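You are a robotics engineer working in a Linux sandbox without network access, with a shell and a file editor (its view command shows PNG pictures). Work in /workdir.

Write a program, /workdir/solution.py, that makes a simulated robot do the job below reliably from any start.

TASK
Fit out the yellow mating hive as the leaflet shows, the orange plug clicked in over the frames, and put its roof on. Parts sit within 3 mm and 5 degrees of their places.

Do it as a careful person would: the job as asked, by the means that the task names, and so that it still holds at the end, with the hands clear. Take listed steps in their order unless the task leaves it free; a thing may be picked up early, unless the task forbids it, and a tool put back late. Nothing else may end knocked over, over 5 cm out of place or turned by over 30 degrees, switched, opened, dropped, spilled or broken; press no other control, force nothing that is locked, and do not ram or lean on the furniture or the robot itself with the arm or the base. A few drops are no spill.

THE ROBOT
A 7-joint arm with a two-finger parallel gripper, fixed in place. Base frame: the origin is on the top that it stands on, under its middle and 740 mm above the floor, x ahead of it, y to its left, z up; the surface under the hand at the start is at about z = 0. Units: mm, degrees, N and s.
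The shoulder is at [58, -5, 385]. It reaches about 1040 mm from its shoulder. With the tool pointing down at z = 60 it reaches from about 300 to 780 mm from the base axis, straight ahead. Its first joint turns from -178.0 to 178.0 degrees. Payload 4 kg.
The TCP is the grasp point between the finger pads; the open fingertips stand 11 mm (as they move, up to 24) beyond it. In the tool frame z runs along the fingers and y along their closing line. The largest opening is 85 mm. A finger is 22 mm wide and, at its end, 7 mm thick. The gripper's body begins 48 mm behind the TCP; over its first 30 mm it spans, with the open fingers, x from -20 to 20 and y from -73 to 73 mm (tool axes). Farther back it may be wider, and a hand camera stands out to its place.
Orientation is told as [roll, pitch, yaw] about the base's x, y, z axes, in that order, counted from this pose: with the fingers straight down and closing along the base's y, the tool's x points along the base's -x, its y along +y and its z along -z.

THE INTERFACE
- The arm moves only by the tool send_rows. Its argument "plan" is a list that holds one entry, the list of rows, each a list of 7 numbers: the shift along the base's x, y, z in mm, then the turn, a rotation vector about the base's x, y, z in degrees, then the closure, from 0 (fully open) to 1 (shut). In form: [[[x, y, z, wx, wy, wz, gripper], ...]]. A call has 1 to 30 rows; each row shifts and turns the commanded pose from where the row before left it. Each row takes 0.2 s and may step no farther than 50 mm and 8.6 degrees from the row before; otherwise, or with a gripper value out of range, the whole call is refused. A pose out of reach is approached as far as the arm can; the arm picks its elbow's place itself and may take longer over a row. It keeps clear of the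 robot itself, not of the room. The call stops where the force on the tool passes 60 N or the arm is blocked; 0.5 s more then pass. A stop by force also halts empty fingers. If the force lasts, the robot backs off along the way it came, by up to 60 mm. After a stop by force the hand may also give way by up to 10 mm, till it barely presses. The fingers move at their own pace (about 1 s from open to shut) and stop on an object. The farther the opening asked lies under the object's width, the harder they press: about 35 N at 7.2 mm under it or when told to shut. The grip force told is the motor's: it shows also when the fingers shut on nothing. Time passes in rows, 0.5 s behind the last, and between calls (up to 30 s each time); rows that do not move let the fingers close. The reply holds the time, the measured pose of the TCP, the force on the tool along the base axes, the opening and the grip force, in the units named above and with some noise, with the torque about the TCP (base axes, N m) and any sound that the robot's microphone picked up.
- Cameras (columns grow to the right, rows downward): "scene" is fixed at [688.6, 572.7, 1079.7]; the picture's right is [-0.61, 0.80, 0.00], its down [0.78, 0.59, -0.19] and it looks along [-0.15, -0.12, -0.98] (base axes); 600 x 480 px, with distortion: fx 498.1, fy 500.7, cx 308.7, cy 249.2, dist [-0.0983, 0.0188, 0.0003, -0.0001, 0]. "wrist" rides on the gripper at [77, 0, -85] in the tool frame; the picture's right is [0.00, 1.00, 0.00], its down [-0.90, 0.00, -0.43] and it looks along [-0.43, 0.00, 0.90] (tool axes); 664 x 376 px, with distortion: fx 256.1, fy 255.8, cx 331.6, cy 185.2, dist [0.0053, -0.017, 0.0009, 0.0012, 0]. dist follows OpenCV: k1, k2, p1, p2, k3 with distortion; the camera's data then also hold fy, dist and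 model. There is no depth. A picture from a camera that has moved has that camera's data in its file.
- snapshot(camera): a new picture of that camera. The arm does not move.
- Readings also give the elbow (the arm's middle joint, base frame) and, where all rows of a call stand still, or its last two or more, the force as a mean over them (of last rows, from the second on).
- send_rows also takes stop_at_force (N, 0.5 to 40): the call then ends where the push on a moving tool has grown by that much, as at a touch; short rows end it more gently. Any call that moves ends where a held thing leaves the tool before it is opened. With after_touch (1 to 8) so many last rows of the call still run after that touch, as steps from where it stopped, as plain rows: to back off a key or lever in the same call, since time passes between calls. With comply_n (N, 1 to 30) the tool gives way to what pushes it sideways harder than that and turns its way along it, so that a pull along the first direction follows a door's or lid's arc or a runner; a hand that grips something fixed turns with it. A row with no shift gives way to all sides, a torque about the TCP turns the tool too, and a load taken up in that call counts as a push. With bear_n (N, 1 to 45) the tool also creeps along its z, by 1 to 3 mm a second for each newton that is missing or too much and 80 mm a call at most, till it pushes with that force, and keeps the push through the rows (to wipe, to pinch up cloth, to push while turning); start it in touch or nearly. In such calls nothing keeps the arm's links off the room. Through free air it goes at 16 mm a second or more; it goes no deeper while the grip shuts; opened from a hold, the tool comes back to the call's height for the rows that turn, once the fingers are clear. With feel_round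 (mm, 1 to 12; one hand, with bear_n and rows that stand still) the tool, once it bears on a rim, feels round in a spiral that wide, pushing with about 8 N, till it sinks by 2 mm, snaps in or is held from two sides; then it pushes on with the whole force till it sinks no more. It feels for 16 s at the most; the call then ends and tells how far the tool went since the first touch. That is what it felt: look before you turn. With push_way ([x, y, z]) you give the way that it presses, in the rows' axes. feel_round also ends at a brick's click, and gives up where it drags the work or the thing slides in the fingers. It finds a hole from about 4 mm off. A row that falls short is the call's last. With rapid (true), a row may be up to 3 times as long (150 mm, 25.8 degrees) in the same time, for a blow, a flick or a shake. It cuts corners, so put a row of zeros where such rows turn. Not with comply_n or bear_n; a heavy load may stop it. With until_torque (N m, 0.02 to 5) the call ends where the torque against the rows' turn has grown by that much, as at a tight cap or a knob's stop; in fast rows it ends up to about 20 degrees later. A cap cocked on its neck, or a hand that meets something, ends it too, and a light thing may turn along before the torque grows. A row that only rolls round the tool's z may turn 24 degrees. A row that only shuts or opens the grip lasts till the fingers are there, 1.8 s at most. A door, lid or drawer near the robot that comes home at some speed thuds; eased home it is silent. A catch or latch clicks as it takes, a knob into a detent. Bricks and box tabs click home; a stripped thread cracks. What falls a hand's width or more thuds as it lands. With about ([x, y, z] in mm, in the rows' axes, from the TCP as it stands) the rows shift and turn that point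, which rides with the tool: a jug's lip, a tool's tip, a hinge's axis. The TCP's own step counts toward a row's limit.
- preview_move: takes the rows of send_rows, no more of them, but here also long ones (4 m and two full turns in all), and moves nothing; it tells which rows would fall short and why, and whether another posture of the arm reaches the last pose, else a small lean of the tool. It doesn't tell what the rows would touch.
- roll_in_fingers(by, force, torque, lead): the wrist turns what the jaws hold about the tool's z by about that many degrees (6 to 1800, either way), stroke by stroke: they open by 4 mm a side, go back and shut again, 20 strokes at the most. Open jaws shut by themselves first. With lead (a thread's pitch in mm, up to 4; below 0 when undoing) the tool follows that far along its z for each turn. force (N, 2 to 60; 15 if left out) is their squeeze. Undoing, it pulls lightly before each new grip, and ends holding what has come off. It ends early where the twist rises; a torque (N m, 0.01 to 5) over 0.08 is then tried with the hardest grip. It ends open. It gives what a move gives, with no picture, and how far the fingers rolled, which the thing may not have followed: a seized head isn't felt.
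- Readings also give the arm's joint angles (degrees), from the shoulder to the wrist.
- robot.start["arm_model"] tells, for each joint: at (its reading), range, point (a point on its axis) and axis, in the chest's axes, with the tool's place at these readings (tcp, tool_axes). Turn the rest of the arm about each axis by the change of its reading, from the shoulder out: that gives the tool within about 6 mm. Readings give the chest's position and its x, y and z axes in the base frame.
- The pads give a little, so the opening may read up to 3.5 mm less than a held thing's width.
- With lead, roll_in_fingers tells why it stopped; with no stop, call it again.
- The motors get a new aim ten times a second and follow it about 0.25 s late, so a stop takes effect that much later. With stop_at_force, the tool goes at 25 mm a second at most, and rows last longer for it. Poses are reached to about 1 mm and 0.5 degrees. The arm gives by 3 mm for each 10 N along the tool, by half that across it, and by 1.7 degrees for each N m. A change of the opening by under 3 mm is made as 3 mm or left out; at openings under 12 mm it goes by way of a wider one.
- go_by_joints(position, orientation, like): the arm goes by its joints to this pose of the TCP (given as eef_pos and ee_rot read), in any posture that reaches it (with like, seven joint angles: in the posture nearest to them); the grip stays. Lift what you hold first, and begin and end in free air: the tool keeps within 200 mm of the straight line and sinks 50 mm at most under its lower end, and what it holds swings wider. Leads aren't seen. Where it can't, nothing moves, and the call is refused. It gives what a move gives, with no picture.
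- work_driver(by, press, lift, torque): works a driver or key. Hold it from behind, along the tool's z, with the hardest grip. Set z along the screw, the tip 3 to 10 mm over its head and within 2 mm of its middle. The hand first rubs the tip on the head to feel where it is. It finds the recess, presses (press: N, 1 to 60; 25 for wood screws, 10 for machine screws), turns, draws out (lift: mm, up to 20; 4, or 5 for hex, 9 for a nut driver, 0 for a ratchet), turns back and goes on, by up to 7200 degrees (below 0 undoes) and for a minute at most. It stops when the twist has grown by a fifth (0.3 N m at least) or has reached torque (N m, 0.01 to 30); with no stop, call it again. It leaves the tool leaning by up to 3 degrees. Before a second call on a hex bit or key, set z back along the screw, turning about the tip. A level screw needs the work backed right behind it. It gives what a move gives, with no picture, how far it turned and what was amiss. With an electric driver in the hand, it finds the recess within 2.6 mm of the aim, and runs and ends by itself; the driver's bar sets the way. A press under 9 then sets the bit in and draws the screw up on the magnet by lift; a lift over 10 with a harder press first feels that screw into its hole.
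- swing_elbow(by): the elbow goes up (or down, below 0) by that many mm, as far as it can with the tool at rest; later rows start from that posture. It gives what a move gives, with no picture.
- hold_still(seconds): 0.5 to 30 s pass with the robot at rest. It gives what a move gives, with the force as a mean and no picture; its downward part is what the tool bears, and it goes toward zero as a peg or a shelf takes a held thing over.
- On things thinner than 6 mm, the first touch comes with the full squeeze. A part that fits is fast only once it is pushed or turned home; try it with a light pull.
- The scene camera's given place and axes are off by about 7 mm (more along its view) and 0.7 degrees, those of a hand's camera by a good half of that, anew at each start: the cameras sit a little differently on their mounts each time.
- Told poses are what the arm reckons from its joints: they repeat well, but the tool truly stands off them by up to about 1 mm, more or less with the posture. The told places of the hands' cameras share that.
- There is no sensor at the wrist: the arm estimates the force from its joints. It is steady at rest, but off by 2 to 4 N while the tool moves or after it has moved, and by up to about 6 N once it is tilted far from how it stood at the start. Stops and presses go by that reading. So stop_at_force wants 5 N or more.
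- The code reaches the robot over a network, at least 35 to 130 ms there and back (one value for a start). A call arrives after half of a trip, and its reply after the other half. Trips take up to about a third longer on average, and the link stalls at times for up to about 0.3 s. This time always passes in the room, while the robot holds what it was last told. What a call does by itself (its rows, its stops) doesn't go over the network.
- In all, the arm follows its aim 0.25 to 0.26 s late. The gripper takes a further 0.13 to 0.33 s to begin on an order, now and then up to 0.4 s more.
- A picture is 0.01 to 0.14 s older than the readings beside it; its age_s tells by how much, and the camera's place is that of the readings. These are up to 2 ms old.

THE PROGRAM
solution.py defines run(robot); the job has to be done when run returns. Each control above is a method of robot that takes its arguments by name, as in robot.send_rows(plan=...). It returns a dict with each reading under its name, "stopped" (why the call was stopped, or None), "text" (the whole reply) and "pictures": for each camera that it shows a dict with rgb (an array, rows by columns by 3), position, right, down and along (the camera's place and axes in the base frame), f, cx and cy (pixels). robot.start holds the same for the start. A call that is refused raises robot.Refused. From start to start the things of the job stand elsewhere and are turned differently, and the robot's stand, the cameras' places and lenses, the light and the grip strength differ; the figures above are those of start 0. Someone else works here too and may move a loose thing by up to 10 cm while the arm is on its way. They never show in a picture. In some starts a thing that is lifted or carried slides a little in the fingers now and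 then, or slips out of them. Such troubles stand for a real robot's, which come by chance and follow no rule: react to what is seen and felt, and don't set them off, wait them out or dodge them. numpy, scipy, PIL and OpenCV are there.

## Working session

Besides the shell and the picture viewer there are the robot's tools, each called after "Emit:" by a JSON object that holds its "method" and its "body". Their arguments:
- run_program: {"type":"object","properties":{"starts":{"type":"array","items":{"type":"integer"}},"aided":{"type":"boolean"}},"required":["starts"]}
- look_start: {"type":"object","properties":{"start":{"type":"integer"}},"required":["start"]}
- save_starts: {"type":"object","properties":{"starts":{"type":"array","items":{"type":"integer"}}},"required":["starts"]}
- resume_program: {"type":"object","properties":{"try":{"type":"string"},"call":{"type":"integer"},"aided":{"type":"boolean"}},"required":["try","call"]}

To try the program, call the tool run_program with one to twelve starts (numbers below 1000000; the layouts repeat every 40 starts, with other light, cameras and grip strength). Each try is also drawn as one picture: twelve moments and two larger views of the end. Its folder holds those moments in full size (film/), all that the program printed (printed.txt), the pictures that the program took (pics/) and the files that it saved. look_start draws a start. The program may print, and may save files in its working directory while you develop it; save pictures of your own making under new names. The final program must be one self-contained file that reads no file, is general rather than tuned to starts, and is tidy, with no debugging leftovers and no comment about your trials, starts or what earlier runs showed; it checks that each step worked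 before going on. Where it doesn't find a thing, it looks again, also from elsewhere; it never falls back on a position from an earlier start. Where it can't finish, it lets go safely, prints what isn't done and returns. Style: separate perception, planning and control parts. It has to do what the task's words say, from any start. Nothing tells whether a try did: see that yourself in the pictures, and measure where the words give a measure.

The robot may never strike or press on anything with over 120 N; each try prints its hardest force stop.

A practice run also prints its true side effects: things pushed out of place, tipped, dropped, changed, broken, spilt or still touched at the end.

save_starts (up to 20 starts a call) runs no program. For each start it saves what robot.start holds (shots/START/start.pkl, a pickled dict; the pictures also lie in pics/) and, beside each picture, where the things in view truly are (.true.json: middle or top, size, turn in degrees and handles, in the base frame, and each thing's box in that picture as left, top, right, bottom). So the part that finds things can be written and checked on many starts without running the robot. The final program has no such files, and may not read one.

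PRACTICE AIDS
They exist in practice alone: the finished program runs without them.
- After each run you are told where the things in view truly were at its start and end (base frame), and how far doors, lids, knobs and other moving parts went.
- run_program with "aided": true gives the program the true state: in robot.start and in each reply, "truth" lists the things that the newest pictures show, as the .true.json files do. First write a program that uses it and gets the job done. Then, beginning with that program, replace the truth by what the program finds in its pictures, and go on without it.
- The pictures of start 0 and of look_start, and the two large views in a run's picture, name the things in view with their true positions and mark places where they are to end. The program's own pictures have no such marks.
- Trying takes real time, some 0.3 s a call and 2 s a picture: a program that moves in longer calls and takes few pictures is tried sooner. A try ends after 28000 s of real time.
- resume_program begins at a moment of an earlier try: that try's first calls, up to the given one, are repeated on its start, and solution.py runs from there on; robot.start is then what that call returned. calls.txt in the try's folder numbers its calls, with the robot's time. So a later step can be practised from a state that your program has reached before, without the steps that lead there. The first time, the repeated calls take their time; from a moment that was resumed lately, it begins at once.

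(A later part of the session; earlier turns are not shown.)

```bash
cd /workdir/dev; cat p5_planning.py
```

```text
# =============================================================================
# Planning: the arm's kinematics, clearances, routes and grips
# =============================================================================

class Kinematics:
    """The arm as a chain of turning joints, stored for the upright posture in which all joints read zero."""

    def __init__(self, model, chest):
        self.low, self.high = np.array(model["range"], float).T
        self.points, self.axes = np.array(model["point"]) + chest, unit(np.array(model["axis"], float))
        self.tool = shift(*(np.array(model["tcp"]) + chest))
        self.tool[:3, :3] = Rotation.from_matrix(np.transpose(model["tool_axes"])).as_matrix()
        self.tool, self.points, self.axes = (a[0] for a in self.forward(-np.array([model["at"]])))
        self.shoulder = np.r_[self.points[0, :2], self.points[1, 2]]
        self.upper, self.fore, self.hand = np.diff([*self.points[[1, 3, 5], 2], self.tool[2, 3]])
        self.reach = self.upper + self.fore - 7

    def forward(self, postures):
        """Tool poses, and the points and axes of the joints, for an array of postures."""
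        angle = np.radians(postures)[:, :, None, None]
        frame, points, axes = np.tile(np.eye(4), (len(postures), 1, 1)), [], []
        for i, (point, axis) in enumerate(zip(self.points, self.axes)):
            points.append(frame[:, :3, :3] @ point + frame[:, :3, 3])
            axes.append(frame[:, :3, :3] @ axis)
            cross = np.cross(np.eye(3), axis)
            joint = np.eye(3) + np.sin(angle[:, i]) * cross + (1 - np.cos(angle[:, i])) * cross @ cross
            frame[:, :3, :3] = frame[:, :3, :3] @ joint
            frame[:, :3, 3] = points[-1] - frame[:, :3, :3] @ point
        return frame @ self.tool, np.stack(points, 1), np.stack(axes, 1)

    def approach(self, postures, pose, rounds):
        """The postures after least joint motion towards a tool pose, and whether they got there."""
        for _ in range(rounds):
            tool, points, axes = self.forward(postures)
            jacobian = np.concatenate([np.cross(axes, tool[:, None, :3, 3] - points) / 300, axes], 2)
            twist = np.cross(tool[:, :3, :3], pose[:3, :3], axisa=1, axisb=0).sum(1) / 2
            error = np.hstack([(pose[:3, 3] - tool[:, :3, 3]) / 300, twist])[..., None]
            step = jacobian @ np.linalg.solve(jacobian.transpose(0, 2, 1) @ jacobian + 1e-4 * np.eye(6), error)
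            postures = postures + np.degrees(step[..., 0])
        return postures, np.linalg.norm(error, axis=(1, 2)) < 0.01

    def wrist(self, pose):
        return pose[..., :3, 3] - self.hand * pose[..., :3, 2] - self.shoulder

    def slack(self, pose):
        """How far the wrist is inside the shell in which it works well."""
        wrist = self.wrist(pose)
        span = np.linalg.norm(wrist, axis=-1)
        return np.min([self.reach - span, span - 260, np.linalg.norm(wrist[..., :2], axis=-1) - 150], 0)

    def postures(self, pose):
        """Postures with the elbow more or less up that reach a tool pose."""
        if self.slack(pose) < 0:
            return np.zeros((0, 7))
        wrist = self.wrist(pose)
        span, way = np.linalg.norm(wrist), unit(wrist)
        up, swing = unit(UP - way[2] * way), np.radians(np.arange(-60, 61, 15))[:, None]
        cosine = (self.upper ** 2 + span ** 2 - self.fore ** 2) / (2 * self.upper * span)
        upper = cosine * way + np.sqrt(1 - cosine ** 2) * (np.cos(swing) * up + np.sin(swing) * np.cross(way, up))
        fore = (wrist - self.upper * upper) / self.fore
        hinge = unit(np.cross(upper, fore))
        upper_axes, fore_axes = (np.stack([np.cross(hinge, link), hinge, link], 2) for link in (upper, fore))
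        with warnings.catch_warnings():
            warnings.simplefilter("ignore")
            first = Rotation.from_matrix(upper_axes).as_euler("ZYZ", degrees=True) * (1, 1, -1)
            bend = fore_axes.transpose(0, 2, 1) @ pose[:3, :3] @ self.tool[:3, :3].T
            last = Rotation.from_matrix(bend).as_euler("ZYZ", degrees=True) * (-1, 1, -1)
        elbow = np.degrees(np.arccos(np.sum(upper * fore, 1)))[:, None]
        postures = np.vstack([np.hstack([first, elbow, c]) for c in (last, last * (1, -1, 1) + (180, 0, 180))])
        postures, reached = self.approach(postures, pose, 4)
        postures = (postures + 180) % 360 - 180
        return postures[reached & (self.margin(postures) > 0)]

    def margin(self, postures):
        """Degrees to spare before a joint comes too near its limit."""
        return np.minimum(postures - self.low, self.high - postures).min(-1) - 5

    def follow(self, postures, poses):
        """How postures change along a path of tool poses, as (paths, sound); the arm moves its joints least."""
        paths, sound = [postures], np.ones(len(postures), bool)
        for pose in poses:
            postures, reached = self.approach(postures, pose, 3)
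            allowed = np.minimum(self.margin(paths[0]) - 0.5, 0)
            sound &= reached & (self.margin(postures) > allowed) & (np.abs(postures - paths[-1]).max(1) < 25)
            paths.append(postures)
            if not sound.any():
                break
        return np.stack(paths, 1), sound

    def strain(self, paths):
        """A cost for paths of postures that come near limits or swing the elbow far aside."""
        return (np.maximum(25 - self.margin(paths), 0) ** 2 / 150 + (paths[..., 2] / 60) ** 2).max(-1)

    def links(self, postures):
        """Points along the middle of the arm, from the upper arm to the hand."""
        tool, points, _ = self.forward(postures)
        knots = [(points[:, 1] + points[:, 3]) / 2, points[:, 3], points[:, 5], tool[:, :3, 3] - 190 * tool[:, :3, 2]]
        return np.vstack([a + (b - a) * part for a, b in zip(knots, knots[1:]) for part in np.linspace(0, 1, 7)])

    def bodies(self, posture):
        """The links as rods."""
        tool, points, _ = (a[0] for a in self.forward(np.array([posture])))
        knots, result = [points[1], points[3], points[5], tool[:3, 3] - 150 * tool[:3, 2]], []
        for a, b in zip(knots, knots[1:]):
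            way = unit(b - a)
            pose = shift(*a) @ turn(*unit(np.cross(UP, way)) * np.degrees(np.arccos(way[2])))
            result.append((Shape(rods=[(0, 0, 52, -45, np.linalg.norm(b - a) + 20, ROBOT)]), pose))
        return result


def hand_clearance(tool, opening, bodies, enough=8.0):
    """The clearance of the hand; the palm, which is known less well, needs 4 mm more than the fingers."""
    fingers = clearance(carry(tool, finger_shape(round(opening)).skin(4)), bodies, enough)
    if fingers < 0:
        return fingers
    return min(fingers, clearance(carry(tool, palm_shape(round(opening)).skin(12)), bodies, enough + 4) - 4)


# The middle of a load passes `bow` off the straight line, and has done its turning after this share of the way.
Course = collections.namedtuple("Course", "bow turned")
MILESTONES = np.linspace(0, 1, 17)


def parabola(start, end, bow):
    return start + np.outer(MILESTONES, end - start) + np.outer(4 * MILESTONES * (1 - MILESTONES), bow)


class Router:
    """Finds ways for the hand, and for what it holds, among the things."""

    def __init__(self, kinematics, bodies, opening, load=None):
        self.arm, self.bodies = kinematics, bodies
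        parts = [finger_shape(round(opening)).skin(12), palm_shape(round(opening)).skin(25)]
        self.points = np.vstack(parts + ([] if load is None else [carry(load[1], load[0].skin(15))]))
        self.middle = None if load is None else carry(load[1], load[0].centre)

    def free(self, poses, enough=25.0):
        return min(clearance(carry(pose, self.points), self.bodies, enough) for pose in poses)

    def arm_room(self, path):
        """The clearance of the arm's links in these postures, beyond what they need."""
        return clearance(self.arm.links(path), [body for body in self.bodies if body[0] is not STAND], 70.0) - 62

    def aloft(self, pose, level):
        """The pose raised till hand and load are above a level, and drawn back within easy reach."""
        lift = max(level - carry(pose, self.points)[:, 2].min(), 0)
        wrist = self.arm.wrist(raised(pose, lift))
        radius = np.hypot(*wrist[:2])
        limit = np.sqrt(max(min(self.arm.reach, np.linalg.norm(self.arm.wrist(pose)) + 25) ** 2 - wrist[2] ** 2, 9e4))
        return shift(*(wrist[:2] * (min(radius, limit) / radius - 1)), lift) @ pose

    @staticmethod
    def turning(a, b, extra_turn):
        """The turn from one pose to another, as an angle about the vertical and a lean that comes before it."""
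        z, w = Rotation.from_matrix(b[:3, :3] @ a[:3, :3].T).as_quat()[2:]
        spin = (np.degrees(2 * np.arctan2(z, w)) + 180) % 360 - 180
        spin -= 360 * np.sign(spin) * extra_turn
        return spin, rotvec(turn(z=-spin) @ b @ inverse(a))

    def sweep(self, a, b, spin, lean):
        """Poses from a to b with the wrist circling the shoulder."""
        start, end = (np.array([np.hypot(*self.arm.wrist(pose)[:2]), heading(self.arm.wrist(pose)), pose[2, 3]])
                      for pose in (a, b))
        way = end - start
        angle = np.hypot(spin, np.linalg.norm(lean))
        count = int(max((np.hypot(way[0], way[2]) + 10 * abs(way[1]) + 3 * np.linalg.norm(lean)) / 42, angle / 7.5)) + 1
        poses = [a]
        for part in np.arange(1, count + 1) / count:
            radius, bearing, height = start + way * part
            pose = turn(z=spin * part) @ turn(*lean * part) @ a
            pose[:3, 3] = self.arm.shoulder + carry(turn(z=bearing), (radius, 0, 0)) + self.arm.hand * pose[:3, 2]
            pose[2, 3] = height
            poses.append(pose)
        return through(poses, 47.0)

    def glide(self, a, b, spin, lean, course):
        """Poses from a to b with the load on a course."""
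        points = parabola(carry(a, self.middle), carry(b, self.middle), course.bow)
        poses = [turn(z=spin * part) @ turn(*lean * part) @ a for part in np.minimum(MILESTONES / course.turned, 1)]
        return through([shift(*point - carry(pose, self.middle)) @ pose for point, pose in zip(points, poses)], 47.0)

    def ways(self, start, end, course):
        """Free ways between two poses, the shortest first; each is a list of legs."""
        ends = [self.free([start]), self.free([end])]
        for level, extra_turn in itertools.product((0, 137, 175, 230, 310), (0, 1)):
            a, b = self.aloft(start, level), self.aloft(end, level)
            turning = self.turning(a, b, extra_turn)
            across = self.sweep(a, b, *turning) if course is None else self.glide(a, b, *turning, course)
            legs = [line(start, a), across, line(b, end)]
            if self.free(across) > (20 if apart(a, b)[0] > 100 else min(20, min(ends) - 2)) \
                    and all(self.free(leg) > min(15, room - 2) for leg, room in zip(legs[::2], ends)):
                yield legs

    def route(self, postures, start, end, onward=(), course=None):
        """The best (strain, legs, first posture) by which one of the postures gets to `end` and on from there."""
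        options = []
        for legs in itertools.islice(self.ways(start, end, course), 6 if course is None else 3):
            poses = sum(legs, []) + through([end, *onward])
            paths, sound = self.arm.follow(postures, poses)
            for path in sorted(paths[sound], key=self.arm.strain)[:3]:
                if self.arm_room(path) > min(self.arm_room(path[:1]) - 3, 0):
                    options.append((self.arm.strain(path) + len(poses) / 40, legs, path[0]))
                    break
            if options and options[-1][0] < 2.5:
                break
        return min(options, key=lambda option: option[0], default=None)

    def hub(self, pose):
        """A pose high over the bench, near the given one, at which the arm may change its posture."""
        pose = self.aloft(pose, 340)
        wrist = self.arm.wrist(pose)
        radius = np.hypot(*wrist[:2])
        return shift(*(wrist[:2] * (np.clip(radius, 400, 520) / radius - 1))) @ pose

    def plain(self, first, last):
        """Whether turning all joints evenly from one posture to another keeps the tool near its line, and free."""
        path = np.linspace(first, last, 20)
        poses = self.arm.forward(path)[0]
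        points = poses[:, :3, 3]
        stray = cdist(points, np.linspace(points[0], points[-1], 20)).min(1).max()
        sinking = points[[0, -1], 2].min() - points[:, 2].min()
        return stray < 180 and sinking < 40 and self.arm.margin(last) > 0 \
            and self.arm_room(path) > min(self.arm_room(path[:1]) - 3, 0) \
            and self.free(poses) > min(self.free(poses[:1]) - 3, 20)

    def stations(self, first, last):
        """Postures after `first`, up to `last`, with plain turns of the joints between them; or None."""
        for count, in_line in ((2, False), (3, True), (5, True), (4, False), (6, False)):
            postures = list(np.linspace(first, last, count))
            if in_line:
                poses = self.arm.forward(np.array(postures))[0]
                poses[:, :3, 3] = np.linspace(poses[0, :3, 3], poses[-1, :3, 3], count)
                postures = [self.arm.approach(posture[None], pose, 6)[0][0] for posture, pose in zip(postures, poses)]
            if all(map(self.plain, postures, postures[1:])):
                return postures[1:]
        return None

    def swings(self, posture, hubs, end, onward):
        """Changes of posture after which the arm gets to `end`, as (stations, route from the last of them)."""
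        for hub in hubs:
            postures = [other for other in self.arm.postures(hub) if self.arm_room(other[None]) > 5]
            while postures and (route := self.route(np.array(postures), hub, end, onward)):
                stations = self.stations(posture, route[2])
                if stations:
                    yield stations, route
                postures = [other for other in postures if np.abs(other - route[2]).max() > 20]


class Grip:
    """A way to hold a thing: the tool's pose in the thing's frame, before and after the fingers close."""

    PAD = np.stack(np.meshgrid(np.arange(-10, 11, 2.0), [0.0], -np.arange(1, 36, 2.0)), -1).reshape(-1, 3)

    def __init__(self, shape, tip, width, twist):
        self.width, self.twist, self.tool = width, twist, tip @ shift(z=-fingertip(width))
        touching = np.ones(len(self.PAD), bool)
        for side in (-1, 1):
            inner, outer = (carry(tip, self.PAD + (0, side * (width / 2 + offset), 0)) for offset in (-0.5, 1.0))
            touching &= (shape.distance(inner) < 0) & (shape.distance(outer) > 0)
        self.pinch = carry(tip, self.PAD[touching].mean(0) if touching.any() else np.zeros(3))
        self.cost = np.inf
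        if touching.sum() > 3:  # small pads and a shallow hold are poor
            self.cost = 7 / np.sqrt(touching.sum()) + max(14 + self.PAD[touching, 2].min(), 0) / 7 + abs(twist) / 8
< truncated lines 265-440 >
...]
            costs = (eases[i] + self.leaving(thing, places[i], grip, bodies).cost
                     for i in np.argsort(eases)[:6] if eases[i] < np.inf)
            return next((cost for cost in costs if cost < np.inf), np.inf)
        return Choice([grip for grip in grips if not grip.twist], places[0].pose, rate)

    def lodgings(self, thing, rests, choices, gap):
        """Poses on the table, `gap` clear of all else, with grips of each choice in easy reach, and those grips."""
        start, centre, steps = thing.pose, thing.shape.centre, np.arange(-1000, 1001, 40)
        bodies, skin, margin = self.kit.obstacles(thing), thing.shape.skin(20), 0.5 * thing.shape.radius
        sites = [shift(*site) for site in thing.centre[:2] + np.array(list(itertools.product(steps, steps)))
                 if self.kit.inland(site) > margin + 10
                 and clearance(np.array([[*site, 5], [*site, 50]]), bodies, margin, table=False) >= margin]
        options, tried = [], []
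        for rest in rests:
            hands = list(itertools.takewhile(len, (choice.spread(rest) for choice in choices)))
            if len(hands) < len(choices):
                continue
            turns = [turn(z=yaw) @ shift(*-carry(rest, centre)[:2]) @ rest for yaw in range(0, 360, 20)]
            poses = (np.reshape(sites, (-1, 1, 4, 4)) @ np.array(turns)).reshape(-1, 4, 4)
            costs = np.linalg.norm((poses - start)[:, :3] @ np.r_[centre, 1], axis=1) / 500
            costs += np.linalg.norm(rotvec(poses @ inverse(start)), axis=1) / 300
            for hand in hands:
                eases = np.array([self.ease(poses @ grip.tool, HOVER) + cost for grip, cost in hand.items()])
                costs += np.minimum(np.sort(eases, axis=0)[:3], eases.min(0) + 3).mean(0)
            options += [(cost, pose, hands) for cost, pose in zip(costs, poses) if cost < np.inf]
        for _, pose, hands in sorted(options, key=lambda option: option[0]):
            if not any(within(pose, other, 50, 30) for other in tried) \
                    and clearance(carry(pose, skin), bodies, gap, table=False) >= gap:
                tried.append(pose)
                yield pose, [list(hand) for hand in hands]

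    def stage(self, fitting, handles):
        """A plan that lays a part down on the table where it can be taken to its seat, or None."""
        thing, places, plans = fitting.thing, self.seats(fitting)[0], []
        lodgings = self.lodgings(thing, thing.attitudes, [self.takers(thing, handles), self.givers(fitting)], 20)
        for pose, (takers, givers) in itertools.islice(lodgings, 150):
            second = self.plan(thing, pose, places, givers)
            first = second and self.plan(thing, thing.pose, [Place(pose)], takers)
            if first:
                plans.append(first._replace(cost=first.cost + second.cost))
            if len(plans) >= 5:
                break
        return min(plans, key=lambda plan: plan.cost, default=None)

    def choose(self, fitting, handles):
        """A plan that takes a part to its seat, or else by one of the handles to the table, or None."""
        return self.plan(fitting.thing, fitting.thing.pose, *self.seats(fitting)) or self.stage(fitting, handles)

    @staticmethod
    def seats(fitting):
        """The places at which a part may be let go, and the grips in which the camera sees it go in."""
        places = [place._replace(pose=fitting.base.pose @ place.pose, local=place.pose) for place in fitting.places]
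        return places, [grip for grip in grips_of(fitting.thing, fitting.thing.handles)
                        if fitting.sight((grip.tool @ WRIST_MOUNT)[:3, 3])]

    def ready_rests(self, fitting):
        """The ways of resting on the table from which a part can be taken straight to its seat."""
        givers = self.givers(fitting)
        return [rest for rest in fitting.thing.attitudes if givers.spread(rest)]

    def clear_away(self, thing, ready):
        """A plan that lays a thing down in the open, as few turns from one of the ready rests as may be; or None."""
        start, bodies = thing.pose, self.kit.obstacles(thing)
        takers = self.takers(thing, thing.handles + thing.spares)
        tiers = [(ready, [takers])]
        for _ in range(2):
            turners = Choice([grip for grip in takers.grips if any(map(grip.suits, tiers[-1][0]))], start, lambda _: 0)
            tiers.append(([rest for rest in thing.attitudes if turners.spread(rest)], [takers, turners]))
        as_it_is = raised(start, -carry(start, thing.shape.skin(6))[:, 2].min())
        tiers += [(thing.attitudes, [takers]), ([as_it_is], [takers])]
        for (rests, choices), gap in itertools.product(tiers, (70, 45, 25)):
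            for pose, (grips, *onward) in itertools.islice(self.lodgings(thing, rests, choices, gap), 40):
                if not within(pose, start, 60, 40) and all(self.handy(thing, pose, hand, bodies) for hand in onward):
                    if plan := self.plan(thing, start, [Place(pose)], grips):
                        return plan
        return None

    def handy(self, thing, pose, grips, bodies):
        """Whether a thing can be picked up from a pose on the table with one of the grips."""
        pose = thing.squared(pose)
        return any(self.ease(pose @ grip.before, HOVER) < np.inf
                   and self.taking(thing, pose, grip, bodies, [(0.0, UP)]).cost < np.inf for grip in grips)

    def slides(self, thing, skin, bodies):
        """Free moves of some of a thing's skin that bring it more into the open and within reach, the best first."""
        kit, start, options = self.kit, thing.pose, []
        outline = skin * (1, 1, 0) + (skin[:, 2].min() + 20) * UP
        grips = Choice(grips_of(thing, thing.handles), start, lambda _: 0).spread(start)

        def plight(move):
            radius, inland = np.hypot(*(thing.centre + move)[:2]), kit.inland(thing.centre + move)
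            cost = 0.3 * max(radius - 450, 0) + 0.3 * max(90 - inland, 0) + 3 * max(30 - inland, 0)
            cost += 0.08 * np.linalg.norm(move) - clearance(outline + move, bodies, 70.0, table=False)
            return cost - 50 * self.handy(thing, shift(*move) @ start, grips, bodies)

        axes = [heading(other.pose[:2, 0]) + 90 * side for other in (kit.hive, kit.rack) if other.known
                for side in range(4)]
        for bearing in axes + list(range(0, 360, 15)):
            moves = [carry(turn(z=bearing), (length, 0, 0)) for length in range(10, 301, 10)]
            moves = list(itertools.takewhile(lambda move: clearance(skin + move + 3 * UP, bodies, 0.0) > -1.5, moves))
            options += sorted(((plight(move), move) for move in moves[2::2]), key=lambda option: option[0])[:1]
        now = plight(0 * UP)
        return [move for cost, move in sorted(options, key=lambda option: option[0]) if cost < now - 4]

    @staticmethod
    def contacts(thing, way):
        """Places for the fingertips, as (point, bearing): behind a thing to push it, or bearing on it to draw it."""
        skin, centre, side = carry(thing.pose, thing.shape.skin(4)), thing.centre, np.cross(UP, way)
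        for aside, rise in itertools.product((0, -15, 15), (1.5, 10, 25, 50)):
            level = skin[:, 2].min() + rise
            ahead = skin[(np.abs((skin - centre) @ side - aside) < 9) & (skin[:, 2] > level + 2)]
            if len(ahead) and level < centre[2] + 10:
                back = ((ahead - centre) @ way).min() - 20
                yield np.r_[(centre + back * way + aside * side)[:2], level], False
        for lead in (20, 0, 35):
            above = centre + lead * way + 200 * UP
            depth = thing.shape.cast(carry(inverse(thing.pose), above), -thing.pose[None, 2, :3])[0][0]
            if depth < np.inf:
                yield above - depth * UP, True
        yield skin[skin[:, 2] > skin[:, 2].max() - 3].mean(0), True

    def rake(self, thing, pose):
        """A stroke of the shut fingertips that moves a thing towards the open, or None."""
        bodies, everything = self.kit.obstacles(thing), self.kit.obstacles()
        longest = 70 if thing.levelled(thing.pose) is None else 130
        skin = carry(thing.pose, thing.shape.skin(8))
        top = skin[skin[:, 2] > skin[:, 2].max() - 15]
        for move in self.slides(thing, skin, bodies)[:16] + self.slides(thing, top, bodies)[:8]:
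            for (point, bearing), limit in itertools.product(self.contacts(thing, unit(move)), (longest, 35)):
                stroke = unit(move) * (min(np.linalg.norm(move), limit) + 10 * (not bearing))
                for start in self.pokes(point, pose, everything, 5 * bearing)[:12]:
                    end = shift(*stroke) @ start
                    if all(hand_clearance(raised(step, 5 * bearing), 0, bodies) > 1 and self.arm.slack(step) > 0
                           for step in through([raised(start, HOVER), start, end, raised(end, HOVER)], 15)):
                        return Stroke(start, end, bearing)
        return None

    def drag(self, thing, goal):
        """A plan that slides a thing over the table to a pose, or None."""
        bodies, skin, plans = self.kit.obstacles(thing), thing.shape.skin(12), []
        now, *gaps = (clearance(carry(pose, skin), bodies, 10.0, table=False)
                      for pose in [thing.pose] + between(thing.pose, goal, 4))
        if min(gaps) < min(now, 6) or gaps[-1] < 6 or self.kit.inland(goal[:2, 3]) < 60:
            return None
        for grip in grips_of(thing, thing.handles):
            pick, put = thing.pose @ grip.tool, goal @ grip.tool
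            cost = self.ease(pick, HOVER) + self.ease(put, HOVER) + grip.cost + np.linalg.norm(grip.lever) / 100
            if cost < min((plan.cost for plan in plans), default=np.inf) and hand_clearance(put, 20, bodies) > 5:
                others = [body for body in self.kit.obstacles() if body[0] is not thing.shape]
                room = self.room(pick, grip.width, (5,), others, (thing.shape, thing.pose))
                plans.append(Plan(cost + room.cost, grip, thing.pose, Place(goal), room, room, [put]))
        return min((plan for plan in plans if plan.cost < np.inf), key=lambda plan: plan.cost, default=None)

    def shunt(self, fitting, home, sequel):
        """A plan that slides the hive to a pose near `home` in which `sequel` finds a move for a part, or None."""
        hive, start, goals, options = self.kit.hive, self.kit.hive.pose, [], []
        seat = inverse(start) @ fitting.base.pose @ fitting.seat
        for distance, bearing, yaw in itertools.product((20, 38), range(0, 360, 45), (0, -12, 12, -23, 23)):
            goal = turned_about(home, carry(home, HIVE.centre), z=yaw)
            goal[:3, 3] += carry(turn(z=bearing), (distance, 0, 0))
            far = np.linalg.norm(((goal @ seat)[:3, 3] - self.arm.shoulder)[:2])
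            goals.append((apart(goal, start) @ np.array([0.01, 0.02]) + max(far - 600, 0) / 25, goal))
        for cost, goal in sorted(goals, key=lambda option: option[0]):
            drag = self.drag(hive, goal)
            hive.pose = goal
            plan = drag and sequel()
            hive.pose = start
            if plan:
                options.append(drag._replace(cost=cost + plan.cost))
            if len(options) >= 5:
                break
        return min(options, key=lambda plan: plan.cost, default=None)

    def peril(self, thing, site, bodies):
        """A cost for carrying a thing over a place: other things, the bench's edge and the limit of reach are near."""
        room = clearance(np.array([[*site, 5], [*site, 50], [*site, 100]]), bodies, thing.shape.radius, table=False)
        return 1.3 - max(room, 0) / thing.shape.radius + np.clip(4 - self.kit.inland(site) / 25, 0, 8) \
            + max(np.hypot(*site) - 620, 0) / 80

    def courses(self, thing, goal):
        """Safe courses for a held thing. It passes over the hive only to go in, and is turned to fit before that."""
        start, end, bodies = thing.centre, carry(goal, thing.shape.centre), self.kit.obstacles(thing)
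        way, options = (end - start) * (1, 1, 0), []
        if np.linalg.norm(way) < 60:
            return []
        for along, aside in itertools.product((0, -0.2, 0.2), (0, -50, 50, -100, 100, -160, 160, -230, 230)):
            bow = along * way + aside * np.cross(UP, unit(way))
            points = parabola(start, end, bow)
            overhang = (np.abs(carry(inverse(self.kit.hive.pose), points)[:, :2]) - (105, 58)).max(1)
            perils = [self.peril(thing, point[:2], bodies) + 4 * (over < 10 < overhang[-1])
                      for point, over in zip(points, overhang)]
            cost = np.linalg.norm(np.gradient(points[:, :2], axis=0), axis=1) @ perils
            turned = MILESTONES[np.argmax(overhang < 30)] if overhang[-1] < 0 < overhang[0] else 1
            options += [(cost, Course(bow, max(turned, 0.1)))] + [(1.5 * cost, Course(bow, 1))] * int(turned < 1)
        return [course for _, course in sorted(options, key=lambda option: option[0])]

    def vantages(self, target, distance, pose, earlier=()):
        """Tool poses from which the wrist camera sees a point anew; those near the given pose come first."""
        bodies, options, gaze = self.kit.obstacles(self.kit.hand), [], unit(np.array([-0.25, 0, 1]))
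        for yaw, tilt in itertools.product(range(0, 360, 20), (-15, 0, 15, 30, 45)):
            tool = turn(z=yaw) @ turn(y=tilt) @ TOOL_DOWN
            sight = tool[:3, :3] @ gaze
            tool[:3, 3] = target - distance * sight - tool[:3, :3] @ WRIST_MOUNT[:3, 3]
            if self.arm.slack(tool) > 5:
                beam = target - np.linspace(0.3, 1, 20)[:, None] * distance * sight
                cost = apart(tool, pose)[1] / 150 + 3 * (1 + sight[2]) + 20 / self.arm.slack(tool)
                cost += sum(2 * (apart(tool, other)[1] < 55) + 2 * (other[:3, :3] @ gaze @ sight > 0.92)
                            for other in earlier)
                options.append((cost + 2 * (clearance(beam, bodies, 25.0) < 20), tool))
        options.sort(key=lambda option: option[0])
        return [tool for _, tool in options if hand_clearance(tool, 85, bodies, 30.0) >= 25]

    def pokes(self, point, pose, bodies, spare):
        """Tool poses, the easiest first, that have the shut fingertips at a point and are free `spare` mm higher."""
        options = []
        for yaw, tilt in itertools.product(range(0, 360, 20), range(-40, 41, 10)):
            edge = shift(-11 * np.sign(tilt), 0, -fingertip(0))
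            tool = shift(*point) @ turn(z=yaw) @ TOOL_DOWN @ turn(y=-tilt) @ edge
            cost = self.ease(tool, 40) + abs(tilt) / 20 + apart(tool, pose)[1] / 200
            if cost < np.inf and hand_clearance(raised(tool, spare), 0, bodies) > 1 + 0.4 * spare:
                options.append((cost, tool))
        return [tool for _, tool in sorted(options, key=lambda option: option[0])]
```

```bash
cd /workdir/dev; sed -n 263,442p p5_planning.py
```

```text
        if touching.sum() > 3:  # small pads and a shallow hold are poor
            self.cost = 7 / np.sqrt(touching.sum()) + max(14 + self.PAD[touching, 2].min(), 0) / 7 + abs(twist) / 8
        self.before = turned_about(self.tool, self.pinch, z=twist)
        self.lever = shape.centre - self.pinch

    def poorness(self, *poses):
        """A cost for small pads and for the torque of the thing's weight about the closing line in these poses."""
        return self.cost + max(abs(np.cross(self.lever, pose[2, :3]) @ self.tool[:3, 1]) for pose in poses) / 15

    def suits(self, rest):
        """Whether the hand comes from above, and clears the table, while the thing rests on it in this pose."""
        tool = rest @ self.tool
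        return tool[2, 2] < -0.3 and hand_clearance(tool, self.width + 5, []) >= 0.8


@functools.lru_cache(None)
def grips_at(shape, handle, levels):
    """All grips on a handle in which the hand touches the shape with its pads alone.

    Each of the `levels` is the row of a resting pose that gives heights over the table; it adds the depth of
    grip at which the fingertips just clear the table then.
    """
    grips, aside = [], shift(z=1000)
    frame = shift(*handle.point) @ {"x": turn(z=90), "y": turn(), "z": turn(x=90)}[handle.closing] @ TOOL_DOWN
    fingers = finger_shape(round(handle.width + 5)).skin(40) - (0, 0, fingertip(handle.width))
    for slide, tilt, side in itertools.product(handle.slides, handle.tilts, (0, 180)):
        line_up = frame @ shift(x=slide) @ turn(y=tilt) @ turn(z=side)
        deepest = [(1.6 - (fingers @ row[:3]).min() - row[3]) / row[2] for row in levels @ line_up if row[2] < -0.3]
        for bite in {12, 8, 5, 2, -1, -4} | {round(bite, 1) for bite in deepest if -7 < bite < 8}:
            tip = line_up @ shift(z=bite)
            grip = Grip(shape, tip, handle.width, 0)
            if grip.cost < np.inf and hand_clearance(aside @ grip.tool, grip.width + 4, [(shape, aside)], 2.0) > 1.2:
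                grips += [Grip(shape, tip, handle.width, twist) if twist else grip for twist in handle.twists]
    return grips


def grips_of(thing, handles):
    levels = tuple(tuple(rest[2]) for rest in thing.attitudes)
    return [grip for handle in handles for grip in grips_at(thing.shape, handle, levels)]


class Choice:
    """Grips for one end of a move; `rate` gives a grip's cost there, which is endless if it cannot be used."""

    def __init__(self, grips, pose, rate):
        self.grips, self.rate = sorted(grips, key=lambda grip: grip.poorness(pose)), functools.lru_cache(None)(rate)

    def spread(self, rest):
        """For each turn of the hand the best usable grip that suits a rest, as {grip: cost}."""
        found = {}
        for grip in self.grips:
            kind = tuple(np.round(grip.before[:3, :3], 2).flat)
            if kind not in found and grip.suits(rest) and self.rate(grip) < np.inf:
                found[kind] = grip
        return {grip: grip.cost + self.rate(grip) for grip in found.values()}


HOVER = 70.0
SLANTS = [carry(turn(z=yaw), (1, 0, 1)) for yaw in range(0, 360, 45)]

# A held thing is brought to `entry` mm over its place, and measured again `low` mm over it.
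# `local` is the pose in the frame of the thing that takes it, if that is not the table.
Place = collections.namedtuple("Place", "pose entry low cost local", defaults=[30.0, 8.0, 0.0, None])
# The hand comes and goes with this opening along `way`, a vector that rises by 1.
Room = collections.namedtuple("Room", "cost opening way")
Plan = collections.namedtuple("Plan", "cost grip start place taking leaving onward")
# The shut fingertips go from one tool pose to another, bearing on a thing or pushing it.
Stroke = collections.namedtuple("Stroke", "start end bearing cost", defaults=[20.0])


class Planner:
    """Chooses how to take a thing so that it can be brought to one of several places."""

    def __init__(self, kinematics, kit):
        self.arm, self.kit = kinematics, kit
        self.failures = []  # tool poses that have given trouble

    @staticmethod
    def lifts(thing, start, bodies):
        """The ways, as (cost, way), along which a thing can be lifted from where it is."""
        skin, own = carry(start, thing.shape.skin(6)), start[:3, 2] / max(start[2, 2], 0.1)
        ways = [(0.0, own)] * int(0.9 < start[2, 2] < 0.999) + [(0.0, UP)] + [(1.5, way) for way in SLANTS]
        enough = min(clearance(skin + UP, bodies, 1.0), 1.0) - 1.5
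        free = [(cost, way) for cost, way in ways
                if all(clearance(skin + height * way, bodies, 1.0) > enough for height in (6, 15, 30, 50, HOVER))]
        return free or ways[:1]

    def room(self, tool, width, margins, bodies, own, ways=((0.0, UP),)):
        """The best room for the hand to come to a tool pose round the body `own`, or to leave it."""
        best, shut = Room(np.inf, None, UP), hand_clearance(tool, width, bodies)
        for margin in margins if shut >= 0.8 else ():
            opening = min(width + 2 * margin, 85)
            least = min(shut, hand_clearance(tool, opening, bodies))
            for cost, way in ways if least >= 0.8 else ():
                stroke = (raised(tool, height, way) for height in (0, 12, 30, 50, HOVER))
                if all(hand_clearance(pose, opening, bodies + [own], 1.0) >= 0.8 for pose in stroke):
                    cost += 2 / least + 1.5 / margin + 3 * sum(within(tool, other, 30, 17) for other in self.failures)
                    best = Room(cost, opening, way) if cost < best.cost else best
                    break
            if least > 5 and best.opening:
                break
        return best

    def taking(self, thing, start, grip, bodies, ways):
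        """The room for picking a thing up; a twisted grip also needs room for the thing to turn."""
        for share in (0.5, 1.0) if grip.twist else ():
            turned = start @ turned_about(np.eye(4), grip.pinch, z=share * grip.twist)
            if clearance(carry(turned, thing.shape.skin(15)) + 4 * UP, bodies, 4.0) < 3:
                return Room(np.inf, None, UP)
        margins = (30, 20) if grip.twist else (9, 6, 4, 2.5)
        return self.room(start @ grip.before, grip.width, margins, bodies, (thing.shape, start), ways)

    def leaving(self, thing, place, grip, bodies):
        return self.room(place.pose @ grip.tool, grip.width, (6, 4, 2.5), bodies, (thing.shape, place.pose))

    def ease(self, tools, height):
        """A cost for how near the limits of reach a vertical stroke above each tool pose lies."""
        slack = np.minimum(self.arm.slack(tools), self.arm.slack(raised(tools, height)))
        cost = 6 / (np.abs(slack) + 6) + 0.8 * (1 + tools[..., 2, 2])
        return np.where((slack < 0) | (tools[..., 2, 2] > -0.3), np.inf, cost)

    def stroke(self, tool, top, router):
        """The postures in which the arm can go down to a tool pose, and up again."""
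        paths, sound = self.arm.follow(self.arm.postures(top), through([top, tool, top]))
        return np.array([path[0] for path in paths[sound] if router.arm_room(path) > 0]).reshape(-1, 7)

    def carrying(self, thing, grip, pick, way, place, bodies):
        """A cost for the arm's postures from the pick to the place, and the way if it needs no change of posture."""
        router = Router(self.arm, bodies, grip.width, (thing.shape, inverse(grip.tool)))
        put, hover = place.pose @ grip.tool, raised(pick, HOVER, way)
        postures = self.stroke(pick, hover, router)
        if not len(postures) or not len(self.stroke(put, raised(put, place.entry), router)):
            return np.inf, []
        route = router.route(postures, hover, raised(put, place.entry), [put])
        return (2.5, []) if route is None else (min(route[0] / 4, 2.0), sum(route[1], []) + [put])

    def plan(self, thing, start, places, grips):
        """The best plan to bring a thing from a pose to one of the places with one of the grips, or None."""
        bodies = self.kit.obstacles(thing)
        costs = np.array([self.ease(place.pose @ np.array([grip.tool for grip in grips]), place.entry) + place.cost
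                          for place in places])
        costs += self.ease(start @ np.array([grip.before for grip in grips]), HOVER)
        costs += [grip.poorness(start, places[0].pose) for grip in grips]
        ways, rooms, plans = self.lifts(thing, start, bodies), {}, []
        for index, number in zip(*np.unravel_index(np.argsort(costs, axis=None), costs.shape)):
            cost, grip, place = costs[index, number], grips[number], places[index]
            best = min((plan.cost for plan in plans), default=np.inf)
            if cost + 1.0 >= best or len(plans) > 12:
                break
            taking = rooms[number] = rooms.get(number) or self.taking(thing, start, grip, bodies, ways)
            if cost + taking.cost < best:
                leaving = self.leaving(thing, place, grip, bodies)
                cost += taking.cost + leaving.cost
                if cost < best:
                    strain, onward = self.carrying(thing, grip, start @ grip.before, taking.way, place, bodies)
                    if strain < np.inf:
                        plans.append(Plan(cost + strain, grip, start, place, taking, leaving, onward))
        return min(plans, key=lambda plan: plan.cost, default=None)

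    def takers(self, thing, handles):
        """The choice of grips for picking a thing up."""
        start, bodies = thing.pose, self.kit.obstacles(thing)
        ways = self.lifts(thing, start, bodies)

        def rate(grip):
            tool = start @ grip.before
            if self.ease(tool, HOVER) < np.inf and (room := self.taking(thing, start, grip, bodies, ways)).opening:
                if len(self.stroke(tool, raised(tool, HOVER, room.way), Router(self.arm, bodies, grip.width))):
                    return self.ease(tool, HOVER) + room.cost
            return np.inf
        return Choice(grips_of(thing, handles), start, rate)

    def givers(self, fitting):
        """The choice of grips for putting a part in its seat."""
        thing, bodies, (places, grips) = fitting.thing, self.kit.obstacles(fitting.thing), self.seats(fitting)

        def rate(grip):
            eases = [self.ease(place.pose @ grip.tool, place.entry) + place.cost for place in places]
            costs = (eases[i] + self.leaving(thing, places[i], grip, bodies).cost
                     for i in np.argsort(eases)[:6] if eases[i] < np.inf)
```

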